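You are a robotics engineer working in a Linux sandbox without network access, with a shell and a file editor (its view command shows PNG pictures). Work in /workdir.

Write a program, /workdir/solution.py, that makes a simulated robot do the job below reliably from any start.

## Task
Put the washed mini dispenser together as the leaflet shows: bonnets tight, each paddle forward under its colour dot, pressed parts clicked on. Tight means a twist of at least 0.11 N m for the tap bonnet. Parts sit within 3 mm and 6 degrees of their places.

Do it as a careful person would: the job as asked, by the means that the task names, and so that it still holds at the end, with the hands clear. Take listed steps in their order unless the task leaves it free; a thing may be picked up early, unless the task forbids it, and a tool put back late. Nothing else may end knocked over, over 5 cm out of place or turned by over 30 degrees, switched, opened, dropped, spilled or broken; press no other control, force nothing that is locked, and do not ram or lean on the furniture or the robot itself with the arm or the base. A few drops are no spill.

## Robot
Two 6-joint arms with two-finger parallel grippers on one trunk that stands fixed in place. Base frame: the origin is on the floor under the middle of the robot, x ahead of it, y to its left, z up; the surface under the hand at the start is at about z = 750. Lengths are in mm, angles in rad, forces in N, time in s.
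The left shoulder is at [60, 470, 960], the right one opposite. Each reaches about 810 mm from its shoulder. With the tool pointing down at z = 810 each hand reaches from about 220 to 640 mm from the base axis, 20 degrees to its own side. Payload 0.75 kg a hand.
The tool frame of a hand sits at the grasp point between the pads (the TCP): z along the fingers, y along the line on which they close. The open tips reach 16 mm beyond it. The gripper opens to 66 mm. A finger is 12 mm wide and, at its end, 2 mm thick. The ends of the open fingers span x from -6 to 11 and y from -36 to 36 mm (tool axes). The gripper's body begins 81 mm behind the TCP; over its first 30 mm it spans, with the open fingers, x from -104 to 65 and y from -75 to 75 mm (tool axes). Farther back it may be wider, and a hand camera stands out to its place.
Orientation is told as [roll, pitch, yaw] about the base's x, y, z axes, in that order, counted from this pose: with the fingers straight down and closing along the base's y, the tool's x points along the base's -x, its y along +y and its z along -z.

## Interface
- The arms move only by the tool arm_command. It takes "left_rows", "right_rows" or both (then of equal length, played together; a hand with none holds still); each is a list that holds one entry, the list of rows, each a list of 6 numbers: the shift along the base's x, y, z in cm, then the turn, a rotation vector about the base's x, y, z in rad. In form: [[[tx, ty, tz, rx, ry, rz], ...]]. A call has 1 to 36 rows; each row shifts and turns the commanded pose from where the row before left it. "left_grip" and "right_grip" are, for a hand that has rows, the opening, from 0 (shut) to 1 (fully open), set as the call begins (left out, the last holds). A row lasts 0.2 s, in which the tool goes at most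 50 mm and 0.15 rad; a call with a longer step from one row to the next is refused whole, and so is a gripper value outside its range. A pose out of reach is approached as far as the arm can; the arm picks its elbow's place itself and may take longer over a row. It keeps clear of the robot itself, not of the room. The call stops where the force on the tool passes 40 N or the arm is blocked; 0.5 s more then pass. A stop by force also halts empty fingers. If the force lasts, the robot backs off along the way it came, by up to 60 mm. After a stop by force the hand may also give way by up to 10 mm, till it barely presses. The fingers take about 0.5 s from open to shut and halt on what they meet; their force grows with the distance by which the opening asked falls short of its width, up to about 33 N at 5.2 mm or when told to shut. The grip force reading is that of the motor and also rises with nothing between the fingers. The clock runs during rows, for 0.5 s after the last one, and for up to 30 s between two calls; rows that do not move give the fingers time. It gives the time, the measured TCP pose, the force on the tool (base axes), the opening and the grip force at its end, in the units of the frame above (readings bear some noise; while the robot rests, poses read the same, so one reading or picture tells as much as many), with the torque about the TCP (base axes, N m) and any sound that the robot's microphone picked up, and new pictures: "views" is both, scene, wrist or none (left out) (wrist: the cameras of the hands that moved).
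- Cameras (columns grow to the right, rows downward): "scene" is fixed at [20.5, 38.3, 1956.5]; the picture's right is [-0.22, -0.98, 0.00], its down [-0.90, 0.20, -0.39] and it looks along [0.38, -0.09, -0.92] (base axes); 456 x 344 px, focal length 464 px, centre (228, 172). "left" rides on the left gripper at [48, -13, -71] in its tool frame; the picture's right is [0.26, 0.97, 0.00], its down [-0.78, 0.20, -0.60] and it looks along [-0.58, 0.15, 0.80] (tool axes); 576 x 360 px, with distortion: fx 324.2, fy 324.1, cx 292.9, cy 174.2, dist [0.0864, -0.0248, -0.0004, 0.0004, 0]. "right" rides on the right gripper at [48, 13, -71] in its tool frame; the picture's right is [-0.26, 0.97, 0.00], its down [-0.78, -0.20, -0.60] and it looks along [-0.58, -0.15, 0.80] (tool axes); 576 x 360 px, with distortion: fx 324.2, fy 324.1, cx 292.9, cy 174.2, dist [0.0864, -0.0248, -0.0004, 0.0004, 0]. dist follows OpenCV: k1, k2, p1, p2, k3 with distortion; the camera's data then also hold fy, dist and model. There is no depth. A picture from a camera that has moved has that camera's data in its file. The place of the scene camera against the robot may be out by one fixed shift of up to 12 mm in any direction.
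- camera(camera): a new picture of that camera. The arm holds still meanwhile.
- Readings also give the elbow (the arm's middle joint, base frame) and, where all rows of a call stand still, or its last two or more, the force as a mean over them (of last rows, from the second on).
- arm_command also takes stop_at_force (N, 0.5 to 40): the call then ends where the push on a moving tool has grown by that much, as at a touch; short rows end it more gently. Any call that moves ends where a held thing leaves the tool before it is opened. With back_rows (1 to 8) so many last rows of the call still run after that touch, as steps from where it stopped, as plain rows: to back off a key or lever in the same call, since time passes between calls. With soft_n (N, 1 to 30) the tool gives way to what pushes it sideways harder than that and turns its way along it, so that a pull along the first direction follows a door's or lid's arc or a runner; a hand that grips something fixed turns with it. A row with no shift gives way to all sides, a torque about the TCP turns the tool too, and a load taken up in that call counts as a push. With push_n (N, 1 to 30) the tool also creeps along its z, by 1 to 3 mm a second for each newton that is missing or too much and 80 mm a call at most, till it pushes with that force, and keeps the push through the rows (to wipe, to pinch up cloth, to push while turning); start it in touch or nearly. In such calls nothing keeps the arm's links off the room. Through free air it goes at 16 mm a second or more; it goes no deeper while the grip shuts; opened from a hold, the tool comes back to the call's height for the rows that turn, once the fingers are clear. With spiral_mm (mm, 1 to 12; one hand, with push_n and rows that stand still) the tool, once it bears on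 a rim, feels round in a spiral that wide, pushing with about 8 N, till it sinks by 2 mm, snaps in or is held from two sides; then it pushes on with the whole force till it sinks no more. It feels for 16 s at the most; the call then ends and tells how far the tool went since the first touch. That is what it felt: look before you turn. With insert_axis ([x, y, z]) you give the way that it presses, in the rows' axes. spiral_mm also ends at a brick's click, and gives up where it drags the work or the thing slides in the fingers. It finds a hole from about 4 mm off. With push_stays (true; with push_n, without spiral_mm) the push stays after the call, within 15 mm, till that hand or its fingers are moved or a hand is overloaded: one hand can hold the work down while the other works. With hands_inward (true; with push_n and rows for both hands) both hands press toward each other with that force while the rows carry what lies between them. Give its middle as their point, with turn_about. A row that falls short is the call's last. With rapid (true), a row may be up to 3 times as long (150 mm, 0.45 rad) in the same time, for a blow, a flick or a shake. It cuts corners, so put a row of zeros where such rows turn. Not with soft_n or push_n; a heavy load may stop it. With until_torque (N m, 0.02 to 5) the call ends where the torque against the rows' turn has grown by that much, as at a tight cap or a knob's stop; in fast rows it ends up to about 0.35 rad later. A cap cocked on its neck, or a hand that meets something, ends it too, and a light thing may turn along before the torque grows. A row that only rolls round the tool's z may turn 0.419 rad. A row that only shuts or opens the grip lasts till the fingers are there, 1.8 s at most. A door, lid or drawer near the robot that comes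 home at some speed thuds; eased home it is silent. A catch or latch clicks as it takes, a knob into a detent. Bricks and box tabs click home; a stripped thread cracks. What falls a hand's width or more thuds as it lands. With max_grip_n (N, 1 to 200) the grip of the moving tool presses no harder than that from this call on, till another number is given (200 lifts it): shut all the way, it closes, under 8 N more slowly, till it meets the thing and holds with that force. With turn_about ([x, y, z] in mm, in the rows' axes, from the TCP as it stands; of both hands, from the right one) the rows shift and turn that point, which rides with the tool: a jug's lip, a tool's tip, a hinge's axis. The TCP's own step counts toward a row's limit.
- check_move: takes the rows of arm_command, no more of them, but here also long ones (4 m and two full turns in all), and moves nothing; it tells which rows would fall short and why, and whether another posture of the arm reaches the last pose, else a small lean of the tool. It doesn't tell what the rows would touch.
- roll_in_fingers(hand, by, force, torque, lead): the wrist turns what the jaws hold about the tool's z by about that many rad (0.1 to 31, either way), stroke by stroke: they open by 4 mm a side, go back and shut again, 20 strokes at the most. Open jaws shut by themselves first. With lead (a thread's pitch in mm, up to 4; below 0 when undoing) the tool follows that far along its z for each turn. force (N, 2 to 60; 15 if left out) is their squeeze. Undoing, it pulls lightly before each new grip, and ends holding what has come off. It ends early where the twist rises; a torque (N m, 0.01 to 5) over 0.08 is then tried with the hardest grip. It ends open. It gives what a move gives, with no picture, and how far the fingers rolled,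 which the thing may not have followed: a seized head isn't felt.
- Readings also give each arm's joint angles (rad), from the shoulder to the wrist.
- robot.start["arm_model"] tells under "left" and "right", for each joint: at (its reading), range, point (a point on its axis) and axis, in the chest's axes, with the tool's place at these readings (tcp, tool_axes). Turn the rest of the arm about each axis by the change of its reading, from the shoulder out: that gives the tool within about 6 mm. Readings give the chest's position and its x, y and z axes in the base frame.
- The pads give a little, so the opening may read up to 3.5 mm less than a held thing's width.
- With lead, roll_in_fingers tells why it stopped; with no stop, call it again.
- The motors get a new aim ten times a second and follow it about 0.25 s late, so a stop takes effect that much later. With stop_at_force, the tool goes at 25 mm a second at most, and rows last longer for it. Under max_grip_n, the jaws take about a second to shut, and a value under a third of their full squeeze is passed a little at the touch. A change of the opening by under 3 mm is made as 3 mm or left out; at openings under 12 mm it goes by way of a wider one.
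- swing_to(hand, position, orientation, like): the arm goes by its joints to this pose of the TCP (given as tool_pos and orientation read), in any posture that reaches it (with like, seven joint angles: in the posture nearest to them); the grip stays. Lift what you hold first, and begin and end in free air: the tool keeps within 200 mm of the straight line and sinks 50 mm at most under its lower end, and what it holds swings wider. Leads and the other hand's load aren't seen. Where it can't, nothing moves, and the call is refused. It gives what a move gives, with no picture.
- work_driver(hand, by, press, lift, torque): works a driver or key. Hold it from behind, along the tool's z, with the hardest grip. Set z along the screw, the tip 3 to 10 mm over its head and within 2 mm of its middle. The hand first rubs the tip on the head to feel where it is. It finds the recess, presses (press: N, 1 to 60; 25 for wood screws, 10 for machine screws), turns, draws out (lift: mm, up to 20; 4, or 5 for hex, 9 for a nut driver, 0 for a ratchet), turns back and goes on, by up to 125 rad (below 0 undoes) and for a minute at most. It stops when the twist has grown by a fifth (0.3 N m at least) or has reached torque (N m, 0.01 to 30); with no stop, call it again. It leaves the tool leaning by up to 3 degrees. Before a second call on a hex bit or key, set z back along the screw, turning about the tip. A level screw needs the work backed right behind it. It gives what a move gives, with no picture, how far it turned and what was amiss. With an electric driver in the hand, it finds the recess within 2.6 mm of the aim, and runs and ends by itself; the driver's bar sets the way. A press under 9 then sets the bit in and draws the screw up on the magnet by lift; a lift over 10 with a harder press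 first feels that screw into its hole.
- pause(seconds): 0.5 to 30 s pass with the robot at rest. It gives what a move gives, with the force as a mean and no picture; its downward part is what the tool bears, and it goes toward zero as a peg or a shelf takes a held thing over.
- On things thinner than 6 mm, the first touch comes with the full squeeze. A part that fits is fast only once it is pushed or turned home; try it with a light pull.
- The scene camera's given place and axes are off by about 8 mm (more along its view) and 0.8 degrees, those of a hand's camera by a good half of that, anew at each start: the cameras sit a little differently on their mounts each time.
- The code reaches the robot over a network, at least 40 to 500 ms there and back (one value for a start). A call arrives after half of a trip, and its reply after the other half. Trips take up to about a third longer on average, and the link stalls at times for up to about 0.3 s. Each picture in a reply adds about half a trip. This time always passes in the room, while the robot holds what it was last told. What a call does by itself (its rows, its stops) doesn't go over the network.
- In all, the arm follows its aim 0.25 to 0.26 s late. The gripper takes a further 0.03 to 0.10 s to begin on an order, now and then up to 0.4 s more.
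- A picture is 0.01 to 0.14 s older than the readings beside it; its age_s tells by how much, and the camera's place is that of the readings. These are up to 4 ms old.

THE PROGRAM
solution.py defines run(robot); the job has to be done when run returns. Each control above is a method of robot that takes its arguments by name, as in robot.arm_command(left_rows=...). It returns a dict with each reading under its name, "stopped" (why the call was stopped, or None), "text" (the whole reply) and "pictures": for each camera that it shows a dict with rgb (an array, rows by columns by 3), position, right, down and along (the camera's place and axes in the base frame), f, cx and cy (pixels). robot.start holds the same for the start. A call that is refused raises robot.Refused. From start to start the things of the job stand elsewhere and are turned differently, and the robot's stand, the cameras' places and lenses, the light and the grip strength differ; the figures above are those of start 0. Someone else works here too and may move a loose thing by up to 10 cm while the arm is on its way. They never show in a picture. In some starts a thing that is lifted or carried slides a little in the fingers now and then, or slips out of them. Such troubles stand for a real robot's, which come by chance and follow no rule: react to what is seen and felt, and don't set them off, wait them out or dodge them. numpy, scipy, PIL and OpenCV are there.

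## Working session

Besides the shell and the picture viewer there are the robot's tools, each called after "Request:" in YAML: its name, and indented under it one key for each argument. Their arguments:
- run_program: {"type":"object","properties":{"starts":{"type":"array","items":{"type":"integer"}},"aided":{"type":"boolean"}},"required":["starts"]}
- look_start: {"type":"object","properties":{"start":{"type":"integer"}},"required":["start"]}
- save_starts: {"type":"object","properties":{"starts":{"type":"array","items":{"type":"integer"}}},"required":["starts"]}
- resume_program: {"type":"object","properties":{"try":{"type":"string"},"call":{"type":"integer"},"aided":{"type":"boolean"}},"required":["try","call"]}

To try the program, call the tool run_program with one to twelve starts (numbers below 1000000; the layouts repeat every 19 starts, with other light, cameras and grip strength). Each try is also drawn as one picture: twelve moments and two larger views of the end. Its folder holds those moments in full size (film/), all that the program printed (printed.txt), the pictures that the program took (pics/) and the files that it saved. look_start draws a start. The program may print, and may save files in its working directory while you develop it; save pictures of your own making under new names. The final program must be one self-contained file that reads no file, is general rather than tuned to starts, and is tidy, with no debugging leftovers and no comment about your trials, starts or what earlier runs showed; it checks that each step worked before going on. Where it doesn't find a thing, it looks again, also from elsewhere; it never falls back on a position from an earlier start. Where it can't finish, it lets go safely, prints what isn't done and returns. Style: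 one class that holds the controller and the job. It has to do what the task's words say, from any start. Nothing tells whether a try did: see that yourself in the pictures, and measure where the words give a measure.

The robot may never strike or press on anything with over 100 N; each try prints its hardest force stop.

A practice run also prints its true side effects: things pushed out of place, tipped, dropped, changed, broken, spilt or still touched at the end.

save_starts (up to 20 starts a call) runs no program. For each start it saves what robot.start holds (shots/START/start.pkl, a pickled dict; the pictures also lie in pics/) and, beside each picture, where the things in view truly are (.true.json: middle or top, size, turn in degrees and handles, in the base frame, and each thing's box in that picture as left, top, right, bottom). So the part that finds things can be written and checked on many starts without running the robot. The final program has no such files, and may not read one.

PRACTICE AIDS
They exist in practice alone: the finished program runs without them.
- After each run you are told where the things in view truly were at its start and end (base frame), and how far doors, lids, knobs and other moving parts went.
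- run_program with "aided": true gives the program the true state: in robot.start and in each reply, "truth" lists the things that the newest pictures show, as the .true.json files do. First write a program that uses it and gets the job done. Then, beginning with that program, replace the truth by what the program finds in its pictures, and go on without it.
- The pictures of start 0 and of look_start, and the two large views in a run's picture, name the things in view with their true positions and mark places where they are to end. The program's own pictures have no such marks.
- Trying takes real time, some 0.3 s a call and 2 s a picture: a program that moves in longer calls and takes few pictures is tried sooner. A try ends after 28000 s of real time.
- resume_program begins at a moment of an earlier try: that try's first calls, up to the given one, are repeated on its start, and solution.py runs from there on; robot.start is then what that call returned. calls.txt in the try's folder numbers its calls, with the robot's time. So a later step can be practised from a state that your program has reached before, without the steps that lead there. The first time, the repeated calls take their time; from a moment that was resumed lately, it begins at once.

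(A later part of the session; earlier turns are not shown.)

Request:
run_program:
  starts: [312,313,314,315,316,317,318,319,320,321,322,323]
  aided: false

```text
start 312: the program ran to its end; ended at 1807 s after 670 calls; force stops 0; side effects: none; picture: runs/041_start312/film.png
truly, at the start (base frame, mm): mini dispenser middle [551.0, 10.0, 870.0], turned -90.0 degrees; bottle collar middle [450.0, 260.0, 778.0], turned -90.0 degrees; tap plunger middle [393.0, -173.0, 780.0], turned -90.0 degrees; tap spring middle [393.0, -223.0, 763.0], turned -90.0 degrees; tap plunger middle [455.0, -173.0, 780.0], turned -90.0 degrees; tap spring middle [455.0, -223.0, 763.0], turned -90.0 degrees; drip pan middle [613.0, -285.0, 766.0], turned -90.0 degrees; drip grille middle [527.0, -285.0, 769.0], turned -90.0 degrees; tank baffle middle [622.0, 494.0, 767.0], turned 179.0 degrees; bottle spike middle [445.0, 395.0, 773.0], turned -90.0 degrees; air filter middle [555.0, 385.0, 764.0], turned -90.0 degrees; tap bonnet middle [393.0, -279.0, 767.0], turned -90.0 degrees; red paddle middle [425.0, -337.0, 764.0], turned -90.0 degrees; tap bonnet middle [455.0, -279.0, 767.0], turned -90.0 degrees; blue paddle middle [425.0, -397.0, 764.0], turned -90.0 degrees; parts tray middle [505.0, -285.0, 756.0], turned -90.0 degrees
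truly, at the end (base frame, mm): mini dispenser middle [518.0, 6.0, 870.0], turned -98.0 degrees; bottle collar middle [557.0, 0.0, 964.0], turned -132.0 degrees; tap plunger middle [422.0, -30.0, 926.0], turned -17.0 degrees; drip pan middle [429.0, 17.0, 770.0], turned -98.0 degrees; drip grille middle [429.0, 16.0, 783.0], turned -98.0 degrees; bottle spike middle [557.0, 0.0, 968.0], turned -11.0 degrees; air filter middle [607.0, -83.0, 990.0], turned -128.0 degrees; tap bonnet middle [434.0, 66.0, 923.0], turned 55.0 degrees; red paddle middle [415.0, 68.0, 946.0], turned -97.0 degrees; tap bonnet middle [421.0, -29.0, 923.0], turned 7.0 degrees; blue paddle middle [402.0, -27.0, 946.0], turned -97.0 degrees; parts tray middle [505.0, 305.0, 756.0], turned -90.0 degrees; parts tray middle [505.0, -285.0, 756.0], turned -90.0 degrees
truly, parts that move: blue cold water paddle turns from 0 (shut) to 20 (open) degrees: -0 at the start, -0 to -0 on the way, -0 at the end; red hot water paddle turns from 0 (shut) to 20 (open) degrees: -0 at the start, -0 to -0 on the way, -0 at the end
The dispenser is put together.

start 313: the program ran to its end; ended at 1714 s after 592 calls; force stops 2, the hardest at 54 N; side effects: none; picture: runs/041_start313/film.png
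truly, at the start (base frame, mm): mini dispenser middle [464.0, -97.0, 870.0], turned -91.0 degrees; bottle collar middle [349.0, 159.0, 778.0], turned -89.0 degrees; tap plunger middle [301.0, -265.0, 780.0], turned -88.0 degrees; tap plunger middle [363.0, -262.0, 780.0], turned -88.0 degrees; tap spring middle [365.0, -312.0, 763.0], turned -88.0 degrees; drip pan middle [525.0, -368.0, 766.0], turned -88.0 degrees; drip grille middle [439.0, -371.0, 769.0], turned -88.0 degrees; tank baffle middle [535.0, 309.0, 771.0], turned -58.0 degrees; bottle spike middle [342.0, 294.0, 773.0], turned -89.0 degrees; air filter middle [444.0, 279.0, 764.0], turned -177.0 degrees; tap bonnet middle [305.0, -371.0, 767.0], turned -88.0 degrees; red paddle middle [339.0, -427.0, 764.0], turned -88.0 degrees; tap bonnet middle [367.0, -368.0, 767.0], turned -88.0 degrees; blue paddle middle [342.0, -487.0, 764.0], turned -88.0 degrees; parts tray middle [404.0, 205.0, 756.0], turned -89.0 degrees; parts tray middle [417.0, -372.0, 756.0], turned -88.0 degrees
truly, at the end (base frame, mm): mini dispenser middle [462.0, -99.0, 870.0], turned -90.0 degrees; bottle collar middle [503.0, -100.0, 964.0], turned -63.0 degrees; tap plunger middle [372.0, -52.0, 926.0], turned -42.0 degrees; tap spring middle [372.0, -149.0, 923.0], turned -33.0 degrees; drip pan middle [373.0, -101.0, 770.0], turned -90.0 degrees; drip grille middle [374.0, -102.0, 783.0], turned 90.0 degrees; bottle spike middle [503.0, -100.0, 968.0], turned -93.0 degrees; air filter middle [563.0, -175.0, 990.0], turned -162.0 degrees; tap bonnet middle [372.0, -147.0, 923.0], turned 159.0 degrees; red paddle middle [352.0, -52.0, 946.0], turned -89.0 degrees; tap bonnet middle [372.0, -51.0, 923.0], turned 82.0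 degrees; blue paddle middle [352.0, -148.0, 946.0], turned -89.0 degrees; parts tray middle [417.0, -372.0, 756.0], turned -88.0 degrees; parts tray middle [404.0, 205.0, 756.0], turned -89.0 degrees
truly, parts that move: red hot water paddle turns from 0 (shut) to 20 (open) degrees: -0 at the start, -0 to -0 on the way, -0 at the end; blue cold water paddle turns from 0 (shut) to 20 (open) degrees: -0 at the start, -0 to -0 on the way, -0 at the end
The dispenser is put together.

start 314: the program ran to its end; ended at 1754 s after 571 calls; force stops 0; side effects: none; picture: runs/041_start314/film.png
truly, at the start (base frame, mm): mini dispenser middle [459.0, 1.0, 870.0], turned -86.0 degrees; bottle collar middle [350.0, 260.0, 778.0], turned -90.0 degrees; tap plunger middle [291.0, -174.0, 780.0], turned -89.0 degrees; tap spring middle [292.0, -224.0, 763.0], turned -89.0 degrees; tap plunger middle [353.0, -173.0, 780.0], turned -89.0 degrees; tap spring middle [354.0, -223.0, 763.0], turned -89.0 degrees; drip pan middle [513.0, -281.0, 766.0], turned -89.0 degrees; drip grille middle [427.0, -283.0, 769.0], turned -89.0 degrees; tank baffle middle [490.0, 250.0, 771.0], turned -90.0 degrees; bottle spike middle [345.0, 395.0, 773.0], turned -90.0 degrees; air filter middle [443.0, 373.0, 764.0], turned -27.0 degrees; tap bonnet middle [293.0, -280.0, 767.0], turned -89.0 degrees; red paddle middle [327.0, -338.0, 764.0], turned -89.0 degrees; tap bonnet middle [355.0, -279.0, 767.0], turned -89.0 degrees; blue paddle middle [328.0, -398.0, 764.0], turned -89.0 degrees; parts tray middle [405.0, -284.0, 756.0], turned -89.0 degrees
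truly, at the end (base frame, mm): mini dispenser middle [458.0, -3.0, 870.0], turned -85.0 degrees; bottle collar middle [499.0, 1.0, 964.0], turned 16.0 degrees; drip pan middle [370.0, -13.0, 770.0], turned -85.0 degrees; drip grille middle [369.0, -14.0, 783.0], turned -85.0 degrees; bottle spike middle [499.0, 1.0, 968.0], turned -29.0 degrees; air filter middle [566.0, -70.0, 990.0], turned -27.0 degrees; tap bonnet middle [364.0, 36.0, 923.0], turned -173.0 degrees; red paddle middle [344.0, 34.0, 946.0], turned -85.0 degrees; tap bonnet middle [373.0, -60.0, 923.0], turned -98.0 degrees; blue paddle middle [353.0, -61.0, 946.0], turned -84.0 degrees; parts tray middle [405.0, 305.0, 756.0], turned -90.0 degrees; parts tray middle [405.0, -284.0, 756.0], turned -89.0 degrees; dispenser plug middle [670.0, -625.0, 930.0], turned 180.0 degrees
truly, parts that move: red hot water paddle turns from 0 (shut) to 20 (open) degrees: -0 at the start, -0 to -0 on the way, -0 at the end; blue cold water paddle turns from 0 (shut) to 20 (open) degrees: -0 at the start, -0 to -0 on the way, -0 at the end
The dispenser is put together.

start 315: the program ran to its end; ended at 1458 s after 544 calls; force stops 0; side effects: none; picture: runs/041_start315/film.png
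truly, at the start (base frame, mm): mini dispenser middle [451.0, -90.0, 870.0], turned -90.0 degrees; bottle collar middle [348.0, 163.0, 778.0], turned -90.0 degrees; tap spring middle [305.0, -310.0, 763.0], turned -92.0 degrees; tap plunger middle [369.0, -262.0, 780.0], turned -92.0 degrees; tap spring middle [367.0, -312.0, 763.0], turned -92.0 degrees; drip pan middle [523.0, -379.0, 766.0], turned -92.0 degrees; drip grille middle [437.0, -377.0, 769.0], turned -92.0 degrees; tank baffle middle [526.0, 277.0, 771.0], turned 0.0 degrees; bottle spike middle [342.0, 298.0, 773.0], turned -90.0 degrees; air filter middle [452.0, 289.0, 764.0], turned -90.0 degrees; tap bonnet middle [303.0, -366.0, 767.0], turned -92.0 degrees; red paddle middle [334.0, -425.0, 764.0], turned -92.0 degrees; tap bonnet middle [365.0, -368.0, 767.0], turned -92.0 degrees; blue paddle middle [332.0, -485.0, 764.0], turned -92.0 degrees; parts tray middle [403.0, 209.0, 756.0], turned -90.0 degrees; parts tray middle [415.0, -376.0, 756.0], turned -92.0 degrees
truly, at the end (base frame, mm): mini dispenser middle [448.0, -91.0, 870.0], turned -89.0 degrees; bottle collar middle [489.0, -91.0, 964.0], turned -78.0 degrees; drip pan middle [358.0, -94.0, 770.0], turned -89.0 degrees; drip grille middle [358.0, -94.0, 783.0], turned 91.0 degrees; bottle spike middle [489.0, -91.0, 968.0], turned 146.0 degrees; air filter middle [549.0, -166.0, 990.0], turned -167.0 degrees; tap bonnet middle [362.0, -146.0, 939.0], turned 68.0 degrees; red paddle middle [334.0, -425.0, 764.0], turned -92.0 degrees; tap bonnet middle [356.0, -45.0, 923.0], turned 169.0 degrees; blue paddle middle [332.0, -485.0, 764.0], turned -92.0 degrees; parts tray middle [415.0, -376.0, 756.0], turned -92.0 degrees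; parts tray middle [403.0, 209.0, 756.0], turned -90.0 degrees
truly, parts that move: red hot water paddle turns from 0 (shut) to 20 (open) degrees: -0 at the start, -0 to -0 on the way, -0 at the end; blue cold water paddle turns from 0 (shut) to 20 (open) degrees: -0 at the start, -0 to -0 on the way, -0 at the end
Not done: bonnet, red paddle, blue paddle

start 316: the program ran to its end; ended at 1875 s after 656 calls; force stops 0; side effects: none; picture: runs/041_start316/film.png
truly, at the start (base frame, mm): mini dispenser middle [557.0, -5.0, 870.0], turned -87.0 degrees; bottle collar middle [450.0, 260.0, 778.0], turned -90.0 degrees; tap plunger middle [393.0, -173.0, 780.0], turned -90.0 degrees; tap spring middle [393.0, -223.0, 763.0], turned -90.0 degrees; tap plunger middle [455.0, -173.0, 780.0], turned -90.0 degrees; tap spring middle [455.0, -223.0, 763.0], turned -90.0 degrees; drip pan middle [613.0, -285.0, 766.0], turned -90.0 degrees; drip grille middle [527.0, -285.0, 769.0], turned -90.0 degrees; tank baffle middle [667.0, 331.0, 770.0], turned 59.0 degrees; bottle spike middle [445.0, 395.0, 773.0], turned -90.0 degrees; air filter middle [555.0, 385.0, 764.0], turned -90.0 degrees; tap bonnet middle [393.0, -279.0, 767.0], turned -90.0 degrees; red paddle middle [425.0, -337.0, 764.0], turned -90.0 degrees; tap bonnet middle [455.0, -279.0, 767.0], turned -90.0 degrees; blue paddle middle [425.0, -397.0, 764.0], turned -90.0 degrees; parts tray middle [505.0, -285.0, 756.0], turned -90.0 degrees
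truly, at the end (base frame, mm): mini dispenser middle [528.0, -19.0, 870.0], turned -89.0 degrees; bottle collar middle [568.0, -19.0, 964.0], turned -140.0 degrees; tap plunger middle [439.0, -69.0, 926.0], turned -129.0 degrees; drip pan middle [439.0, -20.0, 770.0], turned -89.0 degrees; drip grille middle [441.0, -20.0, 783.0], turned -89.0 degrees; bottle spike middle [568.0, -19.0, 968.0], turned -155.0 degrees; air filter middle [630.0, -93.0, 990.0], turned -164.0 degrees; tap bonnet middle [437.0, 28.0, 923.0], turned 172.0 degrees; red paddle middle [417.0, 27.0, 946.0], turned -89.0 degrees; tap bonnet middle [439.0, -68.0, 923.0], turned -129.0 degrees; blue paddle middle [419.0, -69.0, 946.0], turned -89.0 degrees; parts tray middle [505.0, 305.0, 756.0], turned -90.0 degrees; parts tray middle [505.0, -286.0, 756.0], turned -90.0 degrees
truly, parts that move: blue cold water paddle turns from 0 (shut) to 20 (open) degrees: -0 at the start, -0 to -0 on the way, -0 at the end; red hot water paddle turns from 0 (shut) to 20 (open) degrees: -0 at the start, -0 to -0 on the way, -0 at the end
The dispenser is put together.

start 317: the program ran to its end; ended at 1622 s after 577 calls; force stops 0; side effects: none; picture: runs/041_start317/film.png
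truly, at the start (base frame, mm): mini dispenser middle [510.0, -156.0, 870.0], turned -93.0 degrees; bottle collar middle [400.0, 110.0, 778.0], turned -92.0 degrees; tap plunger middle [343.0, -323.0, 780.0], turned -90.0 degrees; tap spring middle [343.0, -373.0, 763.0], turned -90.0 degrees; tap plunger middle [405.0, -323.0, 780.0], turned -90.0 degrees; tap spring middle [405.0, -373.0, 763.0], turned -90.0 degrees; drip pan middle [563.0, -435.0, 766.0], turned -90.0 degrees; drip grille middle [477.0, -435.0, 769.0], turned -90.0 degrees; tank baffle middle [540.0, 95.0, 771.0], turned -92.0 degrees; bottle spike middle [401.0, 245.0, 773.0], turned -92.0 degrees; air filter middle [443.0, 237.0, 764.0], turned 82.0 degrees; tap bonnet middle [343.0, -429.0, 767.0], turned -90.0 degrees; red paddle middle [375.0, -487.0, 764.0], turned -90.0 degrees; tap bonnet middle [405.0, -429.0, 767.0], turned -90.0 degrees; blue paddle middle [375.0, -547.0, 764.0], turned -90.0 degrees; parts tray middle [457.0, 153.0, 756.0], turned -92.0 degrees
truly, at the end (base frame, mm): mini dispenser middle [509.0, -157.0, 870.0], turned -93.0 degrees; bottle collar middle [550.0, -157.0, 964.0], turned -114.0 degrees; tap plunger middle [416.0, -200.0, 926.0], turned -81.0 degrees; tap plunger middle [421.0, -104.0, 926.0], turned -56.0 degrees; tap spring middle [417.0, -201.0, 923.0], turned -68.0 degrees; drip pan middle [420.0, -152.0, 770.0], turned -93.0 degrees; drip grille middle [420.0, -152.0, 783.0], turned 87.0 degrees; bottle spike middle [550.0, -157.0, 968.0], turned -145.0 degrees; air filter middle [605.0, -238.0, 990.0], turned 140.0 degrees; red paddle middle [401.0, -103.0, 946.0], turned -92.0 degrees; tap bonnet middle [421.0, -104.0, 923.0], turned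 -81.0 degrees; blue paddle middle [396.0, -199.0, 946.0], turned -92.0 degrees; parts tray middle [455.0, -435.0, 756.0], turned -90.0 degrees
truly, parts that move: blue cold water paddle turns from 0 (shut) to 20 (open) degrees: -0 at the start, -0 to -0 on the way, -0 at the end; red hot water paddle turns from 0 (shut) to 20 (open) degrees: -0 at the start, -0 to -0 on the way, -0 at the end
The dispenser is put together.

start 318: the program ran to its end; ended at 2120 s after 925 calls; force stops 2, the hardest at 40 N; side effects: none; picture: runs/041_start318/film.png
truly, at the start (base frame, mm): mini dispenser middle [550.0, -90.0, 870.0], turned -90.0 degrees; bottle collar middle [450.0, 160.0, 778.0], turned -90.0 degrees; tap plunger middle [410.0, -256.0, 780.0], turned -93.0 degrees; tap spring middle [408.0, -306.0, 763.0], turned -93.0 degrees; tap plunger middle [472.0, -259.0, 780.0], turned -93.0 degrees; tap spring middle [470.0, -300.0, 763.0], turned -55.0 degrees; drip pan middle [624.0, -379.0, 766.0], turned -93.0 degrees; drip grille middle [538.0, -374.0, 769.0], turned -93.0 degrees; tank baffle middle [590.0, 150.0, 771.0], turned -90.0 degrees; air filter middle [555.0, 285.0, 764.0], turned -90.0 degrees; tap bonnet middle [405.0, -362.0, 767.0], turned -93.0 degrees; red paddle middle [434.0, -421.0, 764.0], turned -93.0 degrees; tap bonnet middle [467.0, -365.0, 767.0], turned -93.0 degrees; blue paddle middle [431.0, -481.0, 764.0], turned -93.0 degrees; parts tray middle [516.0, -373.0, 756.0], turned -93.0 degrees; parts tray middle [505.0, 205.0, 756.0], turned -90.0 degrees
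truly, at the end (base frame, mm): mini dispenser middle [550.0, -89.0, 870.0], turned -91.0 degrees; bottle collar middle [591.0, -89.0, 964.0], turned -61.0 degrees; tap plunger middle [458.0, -135.0, 926.0], turned -63.0 degrees; tap spring middle [459.0, -135.0, 923.0], turned -90.0 degrees; tap plunger middle [460.0, -40.0, 926.0], turned -15.0 degrees; tap spring middle [460.0, -40.0, 923.0], turned 40.0 degrees; drip pan middle [460.0, -88.0, 770.0], turned -91.0 degrees; drip grille middle [461.0, -88.0, 783.0], turned -91.0 degrees; bottle spike middle [591.0, -89.0, 968.0], turned -136.0 degrees; air filter middle [649.0, -166.0, 990.0], turned -93.0 degrees; tap bonnet middle [458.0, -135.0, 929.0], turned -97.0 degrees; red paddle middle [440.0, -39.0, 946.0], turned -90.0 degrees; tap bonnet middle [460.0, -40.0, 923.0], turned 16.0 degrees; blue paddle middle [436.0, -134.0, 947.0], turned -92.0 degrees; parts tray middle [516.0, -373.0, 756.0], turned -93.0 degrees
truly, parts that move: blue cold water paddle turns from 0 (shut) to 20 (open) degrees: -0 at the start, -0 to -0 on the way, -0 at the end; red hot water paddle turns from 0 (shut) to 20 (open) degrees: -0 at the start, -0 to -0 on the way, -0 at the end
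Not done: blue paddle

start 319: the program ran to its end; ended at 1558 s after 560 calls; force stops 0; side effects: none; picture: runs/041_start319/film.png
truly, at the start (base frame, mm): mini dispenser middle [463.0, -161.0, 870.0], turned -85.0 degrees; bottle collar middle [350.0, 110.0, 778.0], turned -90.0 degrees; tap plunger middle [308.0, -335.0, 780.0], turned -93.0 degrees; tap spring middle [305.0, -385.0, 763.0], turned -93.0 degrees; tap plunger middle [370.0, -338.0, 780.0], turned -93.0 degrees; tap spring middle [447.0, -361.0, 763.0], turned -158.0 degrees; drip pan middle [522.0, -458.0, 766.0], turned -93.0 degrees; drip grille middle [436.0, -453.0, 769.0], turned -93.0 degrees; tank baffle middle [490.0, 100.0, 771.0], turned -90.0 degrees; bottle spike middle [345.0, 245.0, 773.0], turned -90.0 degrees; air filter middle [455.0, 235.0, 764.0], turned -90.0 degrees; tap bonnet middle [303.0, -441.0, 767.0], turned -93.0 degrees; red paddle middle [332.0, -500.0, 764.0], turned -93.0 degrees; tap bonnet middle [365.0, -444.0, 767.0], turned -93.0 degrees; blue paddle middle [329.0, -560.0, 764.0], turned -93.0 degrees; parts tray middle [414.0, -452.0, 756.0], turned -93.0 degrees
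truly, at the end (base frame, mm): mini dispenser middle [458.0, -153.0, 870.0], turned -89.0 degrees; bottle collar middle [500.0, -152.0, 964.0], turned -134.0 degrees; tap plunger middle [367.0, -202.0, 926.0], turned -81.0 degrees; tap spring middle [367.0, -202.0, 923.0], turned 180.0 degrees; tap plunger middle [367.0, -107.0, 926.0], turned -54.0 degrees; tap spring middle [366.0, -107.0, 923.0], turned -89.0 degrees; drip pan middle [368.0, -154.0, 770.0], turned -89.0 degrees; drip grille middle [367.0, -154.0, 783.0], turned -89.0 degrees; bottle spike middle [500.0, -152.0, 968.0], turned 47.0 degrees; air filter middle [559.0, -228.0, 990.0], turned 180.0 degrees; tap bonnet middle [368.0, -202.0, 923.0], turned 177.0 degrees; red paddle middle [347.0, -107.0, 946.0], turned -88.0 degrees; tap bonnet middle [367.0, -106.0, 923.0], turned -98.0 degrees; blue paddle middle [348.0, -203.0, 946.0], turned -88.0 degrees; parts tray middle [414.0, -452.0, 756.0], turned -93.0 degrees; parts tray middle [405.0, 155.0, 756.0], turned -90.0 degrees
truly, parts that move: blue cold water paddle turns from 0 (shut) to 20 (open) degrees: -0 at the start, -0 to -0 on the way, -0 at the end; red hot water paddle turns from 0 (shut) to 20 (open) degrees: -0 at the start, -0 to -0 on the way, -0 at the end
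The dispenser is put together.

start 320: the program ran to its end; ended at 884 s after 331 calls; force stops 0; side effects: none; picture: runs/041_start320/film.png
truly, at the start (base frame, mm): mini dispenser middle [450.0, -40.0, 870.0], turned -90.0 degrees; bottle collar middle [365.0, 201.0, 778.0], turned -79.0 degrees; tap plunger middle [301.0, -212.0, 780.0], turned -91.0 degrees; tap plunger middle [363.0, -213.0, 780.0], turned -91.0 degrees; tap spring middle [362.0, -263.0, 763.0], turned -91.0 degrees; drip pan middle [518.0, -329.0, 766.0], turned -91.0 degrees; drip grille middle [432.0, -327.0, 769.0], turned -91.0 degrees; tank baffle middle [504.0, 218.0, 771.0], turned -79.0 degrees; bottle spike middle [334.0, 332.0, 773.0], turned -79.0 degrees; air filter middle [394.0, 315.0, 764.0], turned -3.0 degrees; tap bonnet middle [299.0, -318.0, 767.0], turned -91.0 degrees; red paddle middle [329.0, -376.0, 764.0], turned -91.0 degrees; tap bonnet middle [361.0, -319.0, 767.0], turned -91.0 degrees; blue paddle middle [328.0, -436.0, 764.0], turned -91.0 degrees; parts tray middle [410.0, 255.0, 756.0], turned -79.0 degrees; parts tray middle [410.0, -326.0, 756.0], turned -91.0 degrees
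truly, at the end (base frame, mm): mini dispenser middle [451.0, -40.0, 870.0], turned -90.0 degrees; bottle collar middle [492.0, -41.0, 964.0], turned -100.0 degrees; tap plunger middle [301.0, -212.0, 780.0], turned -91.0 degrees; tap plunger middle [363.0, -213.0, 780.0], turned -91.0 degrees; drip pan middle [362.0, -39.0, 770.0], turned -90.0 degrees; drip grille middle [287.0, -2.0, 757.0], turned 81.0 degrees; bottle spike middle [492.0, -41.0, 968.0], turned 155.0 degrees; air filter middle [551.0, -116.0, 990.0], turned -48.0 degrees; tap bonnet middle [299.0, -318.0, 767.0], turned -91.0 degrees; red paddle middle [329.0, -376.0, 764.0], turned -91.0 degrees; tap bonnet middle [361.0, -319.0, 767.0], turned -91.0 degrees; blue paddle middle [328.0, -436.0, 764.0], turned -91.0 degrees; parts tray middle [410.0, -326.0, 756.0], turned -91.0 degrees; parts tray middle [410.0, 255.0, 756.0], turned -79.0 degrees
truly, parts that move: blue cold water paddle turns from 0 (shut) to 20 (open) degrees: -0 at the start, -0 to -0 on the way, -0 at the end
Not done: grille, plunger, plunger, spring, spring, bonnet, bonnet, red paddle, blue paddle

start 321: the program ran to its end; ended at 863 s after 320 calls; force stops 0; side effects: none; picture: runs/041_start321/film.png
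truly, at the start (base frame, mm): mini dispenser middle [466.0, 0.0, 870.0], turned -89.0 degrees; bottle collar middle [354.0, 257.0, 778.0], turned -83.0 degrees; tap plunger middle [302.0, -156.0, 780.0], turned -92.0 degrees; tap plunger middle [364.0, -159.0, 780.0], turned -92.0 degrees; drip pan middle [518.0, -277.0, 766.0], turned -92.0 degrees; drip grille middle [432.0, -273.0, 769.0], turned -92.0 degrees; tank baffle middle [494.0, 263.0, 771.0], turned -83.0 degrees; bottle spike middle [333.0, 390.0, 773.0], turned -83.0 degrees; air filter middle [382.0, 383.0, 764.0], turned -136.0 degrees; tap bonnet middle [298.0, -262.0, 767.0], turned -92.0 degrees; red paddle middle [328.0, -321.0, 764.0], turned -92.0 degrees; tap bonnet middle [360.0, -265.0, 767.0], turned -92.0 degrees; blue paddle middle [326.0, -381.0, 764.0], turned -92.0 degrees; parts tray middle [410.0, -273.0, 756.0], turned -92.0 degrees; leaflet middle [735.0, -302.0, 883.0], turned -92.0 degrees; dispenser plug middle [670.0, -625.0, 930.0], turned 180.0 degrees
truly, at the end (base frame, mm): mini dispenser middle [466.0, 0.0, 870.0], turned -89.0 degrees; bottle collar middle [507.0, 1.0, 964.0], turned 158.0 degrees; tap plunger middle [376.0, -49.0, 926.0], turned -144.0 degrees; tap spring middle [376.0, -49.0, 923.0], turned -109.0 degrees; tap plunger middle [374.0, 48.0, 926.0], turned -135.0 degrees; tap spring middle [374.0, 47.0, 923.0], turned -163.0 degrees; drip pan middle [377.0, 0.0, 770.0], turned -89.0 degrees; drip grille middle [377.0, 0.0, 783.0], turned 91.0 degrees; bottle spike middle [507.0, 1.0, 968.0], turned -17.0 degrees; air filter middle [567.0, -74.0, 990.0], turned -127.0 degrees; tap bonnet middle [298.0, -262.0, 767.0], turned -92.0 degrees; red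 paddle middle [328.0, -321.0, 764.0], turned -92.0 degrees; tap bonnet middle [360.0, -265.0, 767.0], turned -92.0 degrees; blue paddle middle [326.0, -381.0, 764.0], turned -92.0 degrees; parts tray middle [403.0, 308.0, 756.0], turned -83.0 degrees; parts tray middle [410.0, -273.0, 756.0], turned -92.0 degrees
truly, parts that move: blue cold water paddle turns from 0 (shut) to 20 (open) degrees: -0 at the start, -0 to -0 on the way, -0 at the end; red hot water paddle turns from 0 (shut) to 20 (open) degrees: -0 at the start, -0 to -0 on the way, -0 at the end
Not done: bonnet, bonnet, red paddle, blue paddle

start 322: the program ran to its end; ended at 2130 s after 667 calls; force stops 0; side effects: none; picture: runs/041_start322/film.png
truly, at the start (base frame, mm): mini dispenser middle [501.0, -40.0, 870.0], turned -90.0 degrees; bottle collar middle [406.0, 205.0, 778.0], turned -87.0 degrees; tap plunger middle [330.0, -247.0, 780.0], turned -85.0 degrees; tap spring middle [334.0, -297.0, 763.0], turned -85.0 degrees; tap plunger middle [392.0, -242.0, 780.0], turned -85.0 degrees; tap spring middle [475.0, -254.0, 763.0], turned 56.0 degrees; drip pan middle [559.0, -341.0, 766.0], turned -85.0 degrees; drip grille middle [473.0, -348.0, 769.0], turned -85.0 degrees; tank baffle middle [507.0, 427.0, 770.0], turned 90.0 degrees; bottle spike middle [393.0, 339.0, 773.0], turned -87.0 degrees; air filter middle [485.0, 334.0, 764.0], turned 102.0 degrees; tap bonnet middle [339.0, -353.0, 767.0], turned -85.0 degrees; red paddle middle [376.0, -408.0, 764.0], turned -85.0 degrees; tap bonnet middle [401.0, -348.0, 767.0], turned -85.0 degrees; blue paddle middle [380.0, -468.0, 764.0], turned -85.0 degrees; parts tray middle [451.0, -350.0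, 756.0], turned -85.0 degrees
truly, at the end (base frame, mm): mini dispenser middle [496.0, -45.0, 870.0], turned -87.0 degrees; bottle collar middle [537.0, -42.0, 964.0], turned -59.0 degrees; tap plunger middle [408.0, -99.0, 926.0], turned -69.0 degrees; tap plunger middle [403.0, -3.0, 926.0], turned 1.0 degrees; drip pan middle [407.0, -51.0, 770.0], turned -87.0 degrees; drip grille middle [407.0, -52.0, 783.0], turned -87.0 degrees; bottle spike middle [537.0, -42.0, 968.0], turned -59.0 degrees; air filter middle [600.0, -116.0, 990.0], turned 106.0 degrees; tap bonnet middle [408.0, -98.0, 923.0], turned -57.0 degrees; red paddle middle [383.0, -4.0, 946.0], turned -86.0 degrees; tap bonnet middle [403.0, -2.0, 923.0], turned 28.0 degrees; blue paddle middle [388.0, -100.0, 946.0], turned -86.0 degrees; parts tray middle [451.0, -350.0, 756.0], turned -85.0 degrees; parts tray middle [458.0, 253.0, 756.0], turned -87.0 degrees
truly, parts that move: blue cold water paddle turns from 0 (shut) to 20 (open) degrees: -0 at the start, -0 to -0 on the way, -0 at the end; red hot water paddle turns from 0 (shut) to 20 (open) degrees: -0 at the start, -0 to -0 on the way, -0 at the end
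The dispenser is put together.

start 323: the program ran to its end; ended at 1586 s after 585 calls; force stops 0; side effects: none; picture: runs/041_start323/film.png
truly, at the start (base frame, mm): mini dispenser middle [500.0, -90.0, 870.0], turned -90.0 degrees; bottle collar middle [400.0, 160.0, 778.0], turned -90.0 degrees; tap plunger middle [343.0, -273.0, 780.0], turned -90.0 degrees; tap spring middle [343.0, -323.0, 763.0], turned -90.0 degrees; tap plunger middle [405.0, -273.0, 780.0], turned -90.0 degrees; tap spring middle [405.0, -323.0, 763.0], turned -90.0 degrees; drip pan middle [563.0, -385.0, 766.0], turned -90.0 degrees; drip grille middle [477.0, -385.0, 769.0], turned -90.0 degrees; tank baffle middle [534.0, 372.0, 770.0], turned 73.0 degrees; bottle spike middle [395.0, 295.0, 773.0], turned -90.0 degrees; air filter middle [505.0, 285.0, 764.0], turned -90.0 degrees; tap bonnet middle [343.0, -379.0, 767.0], turned -90.0 degrees; red paddle middle [375.0, -437.0, 764.0], turned -90.0 degrees; tap bonnet middle [405.0, -379.0, 767.0], turned -90.0 degrees; blue paddle middle [375.0, -497.0, 764.0], turned -90.0 degrees; parts tray middle [455.0, 205.0, 756.0], turned -90.0 degrees
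truly, at the end (base frame, mm): mini dispenser middle [499.0, -91.0, 870.0], turned -89.0 degrees; bottle collar middle [540.0, -91.0, 964.0], turned -64.0 degrees; tap plunger middle [409.0, -139.0, 926.0], turned -78.0 degrees; drip pan middle [410.0, -91.0, 770.0], turned -89.0 degrees; drip grille middle [410.0, -90.0, 783.0], turned -90.0 degrees; bottle spike middle [540.0, -91.0, 968.0], turned -105.0 degrees; air filter middle [601.0, -166.0, 990.0], turned -58.0 degrees; tap bonnet middle [409.0, -140.0, 923.0], turned -79.0 degrees; red paddle middle [389.0, -44.0, 946.0], turned -89.0 degrees; tap bonnet middle [409.0, -44.0, 923.0], turned 20.0 degrees; blue paddle middle [390.0, -140.0, 946.0], turned -89.0 degrees; parts tray middle [455.0, -385.0, 756.0], turned -90.0 degrees
truly, parts that move: blue cold water paddle turns from 0 (shut) to 20 (open) degrees: -0 at the start, -0 to -0 on the way, -0 at the end; red hot water paddle turns from 0 (shut) to 20 (open) degrees: -0 at the start, -0 to -0 on the way, -0 at the end
The dispenser is put together.
```

```bash
cd /workdir && cat dev/seq.py && cat dev/sheet.py && ls runs/041_start321 runs/041_start321/pics | head -40 && tail -30 runs/041_start321/calls.txt
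```

```text
import sys,glob,json,numpy as np,os
for run in sys.argv[1:]:
    out=[]
    for f in sorted(glob.glob(f'/workdir/runs/{run}/pics/*.json')):
        if 'true' in f or 'scene' in f: continue
        j=json.load(open(f)); b=os.path.basename(f)[:-5]
        p=np.array(j['position'])+75*np.array(j['along'])
        out.append(f"{b[:3]}{b[4]}({p[0]:.0f},{p[1]:.0f},{p[2]:.0f})")
    print(run,' '.join(out))
import sys,glob,cv2,numpy as np
run=sys.argv[1]; ims=[]
for n in sys.argv[2].split(','):
    f=[g for g in glob.glob(f'/workdir/runs/{run}/pics/{int(n):03d}_*.png') if 'scene' not in g][0]
    im=cv2.imread(f)[::-1,::-1].astype(np.float32); im=np.uint8(255*np.clip(im/np.percentile(im,99.7),0,1)**.85).copy()
    cv2.putText(im,n,(5,22),0,.8,(0,255,255),2); ims.append(im)
c=int(sys.argv[3]) if sys.argv[3:] else 3
while len(ims)%c: ims.append(ims[0]*0)
cv2.imwrite('/workdir/tmp/a.png',np.vstack([np.hstack(ims[i:i+c]) for i in range(0,len(ims),c)]))
runs/041_start321:
calls.txt
film
film.png
pics
printed.txt
solution.py

runs/041_start321/pics:
000_left.json
000_left.png
000_right.json
000_right.png
000_scene.json
000_scene.png
003_left.json
003_left.png
005_right.json
005_right.png
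009_right.json
009_right.png
012_right.json
012_right.png
015_right.json
015_right.png
018_right.json
018_right.png
020_right.json
020_right.png
023_right.json
023_right.png
027_right.json
027_right.png
030_right.json
030_right.png
033_right.json
033_right.png
038_left.json
038_left.png
041_left.json
291 764.0 s arm_command
292 766.9 s arm_command
293 768.1 s arm_command
294 774.6 s arm_command
295 775.6 s arm_command
296 778.8 s arm_command
297 781.4 s arm_command
298 782.7 s arm_command
299 784.9 s arm_command
300 787.6 s arm_command
301 788.6 s arm_command
302 794.2 s arm_command
303 795.2 s arm_command
304 798.3 s arm_command
305 800.6 s arm_command
306 801.6 s arm_command
307 803.7 s arm_command
308 805.0 s arm_command
309 807.2 s arm_command
310 809.4 s arm_command
311 811.6 s arm_command
312 813.7 s arm_command
313 815.9 s arm_command
314 818.3 s arm_command
315 819.8 s arm_command
316 821.5 s arm_command
317 822.7 s arm_command
318 825.3 s arm_command
319 827.8 s arm_command
320 863.2 s arm_command
```

```bash
cd /workdir; ls dev; nproc; free -g
```

```text
b1.py
ba.py
ba0.pkl
ba11.pkl
c1.py
c2.py
c3.py
c4.py
cal0.pkl
cl.py
cov.py
cov2.py
cp.py
crop.py
d1.py
d2.py
d3.py
d4.py
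d5.py
d6.py
d7.py
d8.py
d9.py
dall.sh
devkit.py
dist.py
dry.py
dsum.py
ed.py
edge.py
fcase.py
fell.py
fin.py
fing.py
fsheet.py
g5.pkl
g6.py
g7.py
g8.py
geo.py
k1.py
k2.py
k3.py
k4.py
k5.py
k6.py
k7.py
k8.py
k9.py
lag.py
lib0.py
lint.py
load.py
low.py
m1.py
m10.py
m11.py
m12.py
m13.py
m2.py
m3.py
m4.py
m5.py
m9.py
mk.sh
mkd.sh
q3.py
run_part.py
s1.py
s2.py
s3.py
s4.py
s5.pkl
seq.py
sfit.py
sheet.py
slide.py
spr.py
st.sh
sum.py
sw.py
t1.py
t10.py
t11.py
t12.py
t13.py
t14.py
t15.py
t16.py
t17.py
t18.py
t19.py
t2.py
t20.py
t21.py
t22.py
t3.py
t4.py
t5.py
t6.py
t7.py
t8.py
t9.py
tilt.py
tr.py
tt.py
tw.py
v.sh
v4.pkl
x1.py
x10.py
x11.py
x12.py
x2.py
x3.py
x4.py
x5.py
x6.py
x7.py
x8.py
x9.py
xc.py
xd.py
xr.sh
z2.py
2
               total        used        free      shared  buff/cache   available
Mem:               3           0           3           0           0           3
Swap:              0           0           0
```

```bash
cd /workdir && cat dev/devkit.py dev/x10.py dev/mk.sh dev/dry.py dev/d1.py dev/dall.sh; python3 dev/seq.py 041_start321 041_start320
```

```text
import pickle, time, traceback, os
np.set_printoptions(linewidth=200, suppress=True, precision=2)
DG = np.array([1, 1, 1, 57.3, 57.3, 57.3])


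_match = match
def match(*a, **k):
    Assembler.last_fit = _match(*a, **k); return Assembler.last_fit


class Loader(pickle.Unpickler):
    def persistent_load(s, i): return Record


class Counted:
    def __init__(s, robot):
        s.robot, s.start, s.Refused, s.n, s.calls, s.truth, s.owner = robot, robot.start, robot.Refused, 0, [], {}, None
        s.note(robot.start)

    def note(s, r):
        for t in r.get('truth') or []:
            L = s.truth.setdefault(t['name'], [])
            L[:] = [u for u in L if np.linalg.norm(np.subtract(u['centre'], t['centre'])) > 12 and t['name'] in ('tap spring', 'tap plunger', 'tap bonnet', 'parts tray')][-3:] + [t]

    def __getattr__(s, name):
        f = getattr(s.robot, name)
        def g(**kw):
            t = time.time(); r = f(**kw); s.n += 1; s.note(r)
            s.calls.append(dict(n=s.n, name=name, kw=kw, real=time.time() - t, reply={k: v for k, v in r.items() if k != 'pictures'}))
            for l in r['text'].split('\n'):
                if s.owner and not l.startswith(('t:', 'left_', 'right_', 'chest', 'right joints', 'left joints', 'taken', 'stops so far')): s.owner.log('   >>', l[:300])
            return r
        return g


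class Dev(Assembler):
    def __init__(s, robot):
        s.pics = []; s.tag = ''; s.t0 = time.time(); s.lines = open('dev.txt', 'w')
        super().__init__(Counted(robot))

    def log(s, *a):
        print(f"[{s.robot.n} {time.time()-s.t0:.0f}s]", *a, file=s.lines, flush=True)

    def take_view(s, arm, **k):
        v = super().take_view(arm, **k); picture = s.reply['pictures'][arm.name]; v.no = len(s.pics)
        s.pics.append(dict(tag=s.tag, h=arm.name, pic=picture, n=s.robot.n, width=arm.width, joints=arm.joints, cam=s.where(arm.camera), tool=s.where(arm), fits=[],
                           things={i: s.where(t) for i, t in enumerate(s.things) if t.anchor is not None}, truth=s.robot.calls[-1]['reply'].get('truth') if s.robot.calls else None))
        return v

    def observe(s, view, thing, *a, **k):
        ok = super().observe(view, thing, *a, **k); f = s.last_fit; name = getattr(thing, 'name', 'fingers')
        s.log('pic', view.no, view.arm.name, name, 'OK' if ok else 'NO', f and f"share {f.share:.2f} n {f.count} surprise {f.surprise:.1f} step {f.step*DG}")
        s.pics[view.no]['fits'].append((name, bool(ok), inv(s.where(view.arm.camera)) @ s.where(thing)))
        s.pics[view.no]['cam'] = s.where(view.arm.camera); s.pics[view.no]['tool'] = s.where(view.arm)
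        return ok

    def state_of(s, tag, arm, part=None, goal=None):
        r = s.reply
        s.log(tag, 'F', np.array(r[arm.name + '_contact_force']), 'w', arm.width, 'q3 %.2f' % arm.joints[2], 'lag', ((arm.aim - command(arm.joints)) * 1e3).round(),
              *(['part', (s.misfit(part, goal) if isinstance(goal, Record) else step_to(goal, s.where(part))) * DG] if part else []), 'Tz', r[arm.name + '_torque'][2], s.true(part.name, s.where(part)[:3, 3]) if part else '', '')

    def true(s, name, near=None):
        L = [t for t in s.reply.get('truth') or [] if name in t['name']]
        if near is not None: L = sorted(L, key=lambda t: norm(t['centre'] - near))[:1]
        return ' '.join(f"<{t['centre']} yaw {t.get('yaw')} tilt {t.get('tilt')} z {t.get('foot_top_z')}>" for t in L)

    def checkpoint(s, name):
        d = {k: v for k, v in vars(s).items() if k not in ('robot', 'pics', 'lines', 't0', 'last_fit')}
        pickle.dump(d, open(f'cp_{s.robot.n}.pkl', 'wb')); s.log('CHECKPOINT', name, s.robot.n)

    def do_step(s, seat):
        k = [q is seat for q in s.steps].index(True); s.tag = seat.name; s.log('STEP', k, s.tag)
        ok = super().do_step(seat)
        if ok: s.checkpoint(f'done {k} {s.tag}')
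        else: s.log('FAILED', k); print('FAILED', k, s.tag)
        return ok

    def dump(s):
        pickle.dump(dict(pics=s.pics, calls=s.robot.calls, start=s.robot.start), open('log.pkl', 'wb'))


def run(robot):
    if globals().get('RESUME'):
        j = Dev.__new__(Dev); j.pics = []; j.fast = False; j.t0 = time.time(); j.lines = open('dev.txt', 'w'); j.robot = Counted(robot)
        vars(j).update(Loader(open('/workdir/runs/' + RESUME + '.pkl', 'rb')).load()); j.robot.n = int(RESUME.split('_')[-1])
        for p in j.parts: p.kind = KINDS[p.name]; p.shape = p.kind.pinched if p.parent in (j.left, j.right) else p.kind.shape
        j.dispenser.shape = dispenser_model()
    else:
        j = Dev(robot)
    j.robot.owner = j
    try:
        experiment(j)
    except Exception:
        traceback.print_exc(); j.log(traceback.format_exc())
    j.dump(); print('calls', j.robot.n, 'pics', len(j.pics), 'real', round(time.time() - j.t0))

def experiment(j):
    left = j.work(); j.log('LEFT' if left else 'FINISHED', [s.name for s in left]); print('left', [s.name for s in left])
#!/bin/bash
cd /workdir; cat src/[a-y]_*.py dev/devkit.py dev/xc.py dev/$1.py > solution.py; python3 -c "import solution"
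# kinematic dry run: perfect arm, perfect sight
exec(open('/workdir/dev/load.py').read())
import json
NAMES={'tank baffle':'baffle','bottle collar':'collar','bottle spike':'spike','air filter':'filter','drip pan':'pan','drip grille':'grille','tap plunger':'plunger','tap spring':'spring','tap bonnet':'bonnet','red paddle':'red paddle','blue paddle':'blue paddle'}
NOMINAL=[('pan',(62,-295)),('grille',(-24,-295)),('plunger',(-158,-183)),('plunger',(-96,-183)),('spring',(-158,-233)),('spring',(-96,-233)),('bonnet',(-158,-289)),('bonnet',(-96,-289)),('red paddle',(-106,-347)),('blue paddle',(-106,-407)),('collar',(-100,250)),('baffle',(40,240)),('spike',(-105,385)),('filter',(5,375))]
class Fake:
    Refused=Exception
    def __init__(s,n): s.start=pickle.load(open(f'/workdir/shots/{n}/start.pkl','rb'))
class Dry(Assembler):
    verbose=False
    def __init__(s,n,shift=(0,0)):
        super().__init__(Fake(n)); s.calls=0; s.rows=0; s.reply=dict(s.reply,left_gripper_force=0,left_grip_force=9,right_grip_force=9); s.seen={}
        T=[]
        for f in glob.glob(f'/workdir/shots/{n}/pics/*.true.json'):
            t=json.load(open(f)); t=t if isinstance(t,list) else t['things']
            T+=[u for u in t if not any(u['name']==v['name'] and norm(np.subtract(u['centre'],v['centre']))<5 for v in T)]
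        d=[t for t in T if t['name']=='mini dispenser'][0]; sh=np.r_[shift,0]
        s.D=frame(np.r_[d['centre'][:2],TABLE]+sh)@spun((d['yaw']+90)*DEG)
        for p in s.parts:
            c=[t for t in T if NAMES.get(t['name'])==p.name]
            if c:
                t=c[0]; T.remove(t); pose=frame(np.r_[t['centre'][:2],TRAY_FLOOR+p.kind.floor]+sh)@spun((t['yaw']+90)*DEG)
                if 'paddle' in p.name: pose=pose@frame((19.5,0,0))
            else:
                for nm,xy in NOMINAL:
                    pose=frame(s.D[:3,3]+[*xy,4+p.kind.floor])
                    if nm==p.name and all(norm(pose[:2,3]-q[:2,3])>25 for q in s.seen.values()): break
            s.seen[p.number]=pose
    def log(s,*a):
        if s.verbose: print('   ',*a)
    def state_of(s,*a): pass
    def true(s,*a): return ''
    def checkpoint(s,*a): pass
    def take_view(s,arm): return Record(arm=arm,tint=np.zeros((2,2,2)),smooth=np.arange(12.).reshape(2,2,3))
    def snap(s,arm,grip=None):
        if grip is not None: arm.width=grip
        s.calls+=1; return s.take_view(arm)
    def observe(s,view,thing,*a,**k): return True
    def track(s,*a,**k): return True
    def review(s,view,things): return []
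    def shown(s,*a): return 0
    def spot_dispenser(s,view): s.put(s.dispenser,s.D,np.ones(6)); return True
    def search(s,view,part): s.put(part,s.seen[part.number],np.ones(6)); return True
    def adapt(s,*a): pass
    def send(s,arm,steps,grip=None,**o):
        s.calls+=1; s.rows+=len(steps); a=np.array(steps); assert norm(a[:,:3],axis=1).max()<50 and norm(a[:,3:],axis=1).max()<.15
        if grip is not None:
            near=[p for p in s.parts if p.anchor is not None and norm(carried(s.where(p),[p.kind.hold,p.kind.hold*[-1,-1,1]])-carried(s.where(arm),PINCH),axis=1).min()<9]
            arm.width=max(grip,max(p.kind.width for p in near)-1 if near else 0)
        if getattr(s,'part',None): s.reply[arm.name+'_torque']=[0,0,.4*(s.misfit(*s.part)[2]<0.01 and grip==0)]
        return True
    def follow(s,arm,path,force=None,**o):
        r=super().follow(arm,path,force,**o); arm.joints=np.array(path[-1]); return r
    def screw(s,part,seat):
        s.reply['stopped']=None; s.reply['right_torque']=s.reply['left_torque']=[0,0,0]; s.part=(part,seat); super().screw(part,seat); s.part=None
    def calibrate_camera(s,arm): s.park(arm)
    def press(s,part,seat):
        super().press(part,seat); part.anchor=seat.pose.copy()
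    def do_step(s,seat):
        k=[q is seat for q in s.steps].index(True); s.log('STEP',k,seat.name); ok=super().do_step(seat)
        if not ok: s.log('FAILED',k)
        return ok
    def steer(s,arm,point,place,force=None,**o):
        for _ in range(3):
            q=arm.joints.copy(); q[FINE]+=np.linalg.solve(s.leverage(arm,q,point)[:,FINE],place-carried(s.where(arm),point)); arm.joints=q
        s.calls+=1; s.rows+=6
        if force is not None and force[2]<-15: s.fast=True
        return True
exec(open('/workdir/dev/dry.py').read()); exec(open('/workdir/dev/xc.py').read()); exec(open('/workdir/dev/x10.py').read())
for n in sys.argv[1:]:
    j=Dry(int(n)); j.verbose=True; t=time.time(); print('=== start',n)
    experiment(j); print('total',j.calls,j.rows,time.time()-t)
#!/bin/bash
# dry runs of these layouts, two at a time
cd /workdir; echo "$@" | tr ' ' '\n' | xargs -P2 -I{} sh -c 'timeout 500 python3 dev/d1.py {} > tmp/dry/{}.txt 2>&1'
python3 dev/dsum.py "$@"
041_start321 000l(283,42,1094) 000r(409,-313,1072) 003l(293,448,1090) 005r(292,-450,1092) 009r(275,-69,1131) 012r(395,-102,1085) 015r(281,-17,1003) 018r(364,-89,1032) 020r(347,-42,1039) 023r(420,-319,922) 027r(300,-302,919) 030r(289,-400,922) 033r(245,-306,923) 038l(339,114,1095) 041l(266,55,1007) 044l(346,99,1066) 047l(301,307,924) 049l(332,399,925) 053l(473,263,843) 060l(481,269,831) 064l(501,18,991) 067l(501,19,970) 075l(492,28,996) 087r(499,-6,994) 092l(342,240,834) 099l(346,253,825) 103l(498,19,1015) 106l(498,17,991) 119l(499,18,1011) 123l(351,425,848) 131l(348,408,840) 133l(497,23,1026) 137l(499,22,1007) 150l(491,25,1023) 153l(379,386,840) 160l(377,385,828) 168l(296,-12,832) 172r(263,-17,819) 180r(282,-18,817) 182r(553,-85,1041) 185r(555,-86,1020) 198r(549,-89,1046) 201r(489,-281,838) 207r(488,-280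,827) 209r(323,-4,829) 213r(324,-8,810) 220r(323,-6,828) 227r(309,-2,812) 229r(417,-274,843) 237r(415,-274,832) 246r(309,19,814) 248r(253,8,822) 255r(263,12,813) 257r(349,-1,837) 260r(351,-2,818) 267r(344,-2,843) 270r(264,-86,961) 272r(399,-99,1093) 274r(369,-188,856) 281r(365,-175,849) 284r(370,35,1002) 287r(369,35,981) 294r(368,31,1004) 296r(303,-170,866) 303r(302,-165,855) 305r(371,-56,1010) 308r(373,-55,986) 316r(374,-53,1006) 319r(371,-234,831) 326r(367,-223,822) 328r(368,38,1009) 331r(369,37,989) 345r(365,35,995) 347r(299,-210,837) 353r(298,-211,824) 356r(373,-53,1014) 359r(378,-52,994) 372r(379,-52,994)
041_start320 000l(284,33,1098) 000r(301,-285,1171) 003l(293,447,1091) 006r(295,-448,1092) 009r(272,-70,1124) 011r(266,-71,1110) 014r(374,-116,1096) 017r(255,-53,994) 020r(340,-123,1030) 023r(312,-61,1037) 026r(405,-349,916) 029r(279,-333,917) 032r(275,-428,918) 037l(332,67,1096) 040l(255,12,1013) 043l(336,53,1066) 046l(290,271,925) 049l(319,367,924) 052l(494,224,851) 059l(497,223,840) 069l(268,-8,842) 073r(242,-14,841) 081r(256,-14,827) 084r(480,-46,991) 087r(481,-44,975) 098r(478,-45,996) 109r(483,-45,995) 113l(362,204,842) 121l(362,205,828) 129l(282,-8,830) 132l(250,43,877) 136r(247,-10,828) 143r(260,-12,816) 145r(477,-48,1015) 149r(479,-46,998) 159r(474,-49,1020) 162l(322,306,837) 170l(327,320,830) 173l(480,-21,1031) 176l(482,-21,1011) 186l(478,-17,1026) 188l(390,319,839) 195l(389,319,827) 203l(301,-9,832) 207r(265,6,821) 215r(278,-2,813) 217r(534,-121,1051) 220r(536,-122,1033) 229r(530,-121,1054) 231r(489,-332,838) 239r(487,-331,828) 241r(301,-38,832) 244r(303,-36,813) 253r(301,-36,828) 260r(284,-39,812) 262r(416,-325,846) 269r(415,-326,833) 278r(301,-1,826) 282r(239,6,821) 289r(242,9,849) 291r(238,7,835) 299r(245,12,854) 301r(239,7,836) 308r(247,10,848) 310r(240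,10,836) 318r(251,12,843) 320r(241,9,833) 327r(251,13,847) 329r(241,8,834) 336r(251,13,846) 339r(241,10,834) 346r(253,10,841) 348r(242,9,832) 355r(252,12,846) 357r(243,9,835) 365r(256,9,844) 367r(243,9,835) 374r(254,9,844) 376r(241,8,834) 384r(253,9,846)
```

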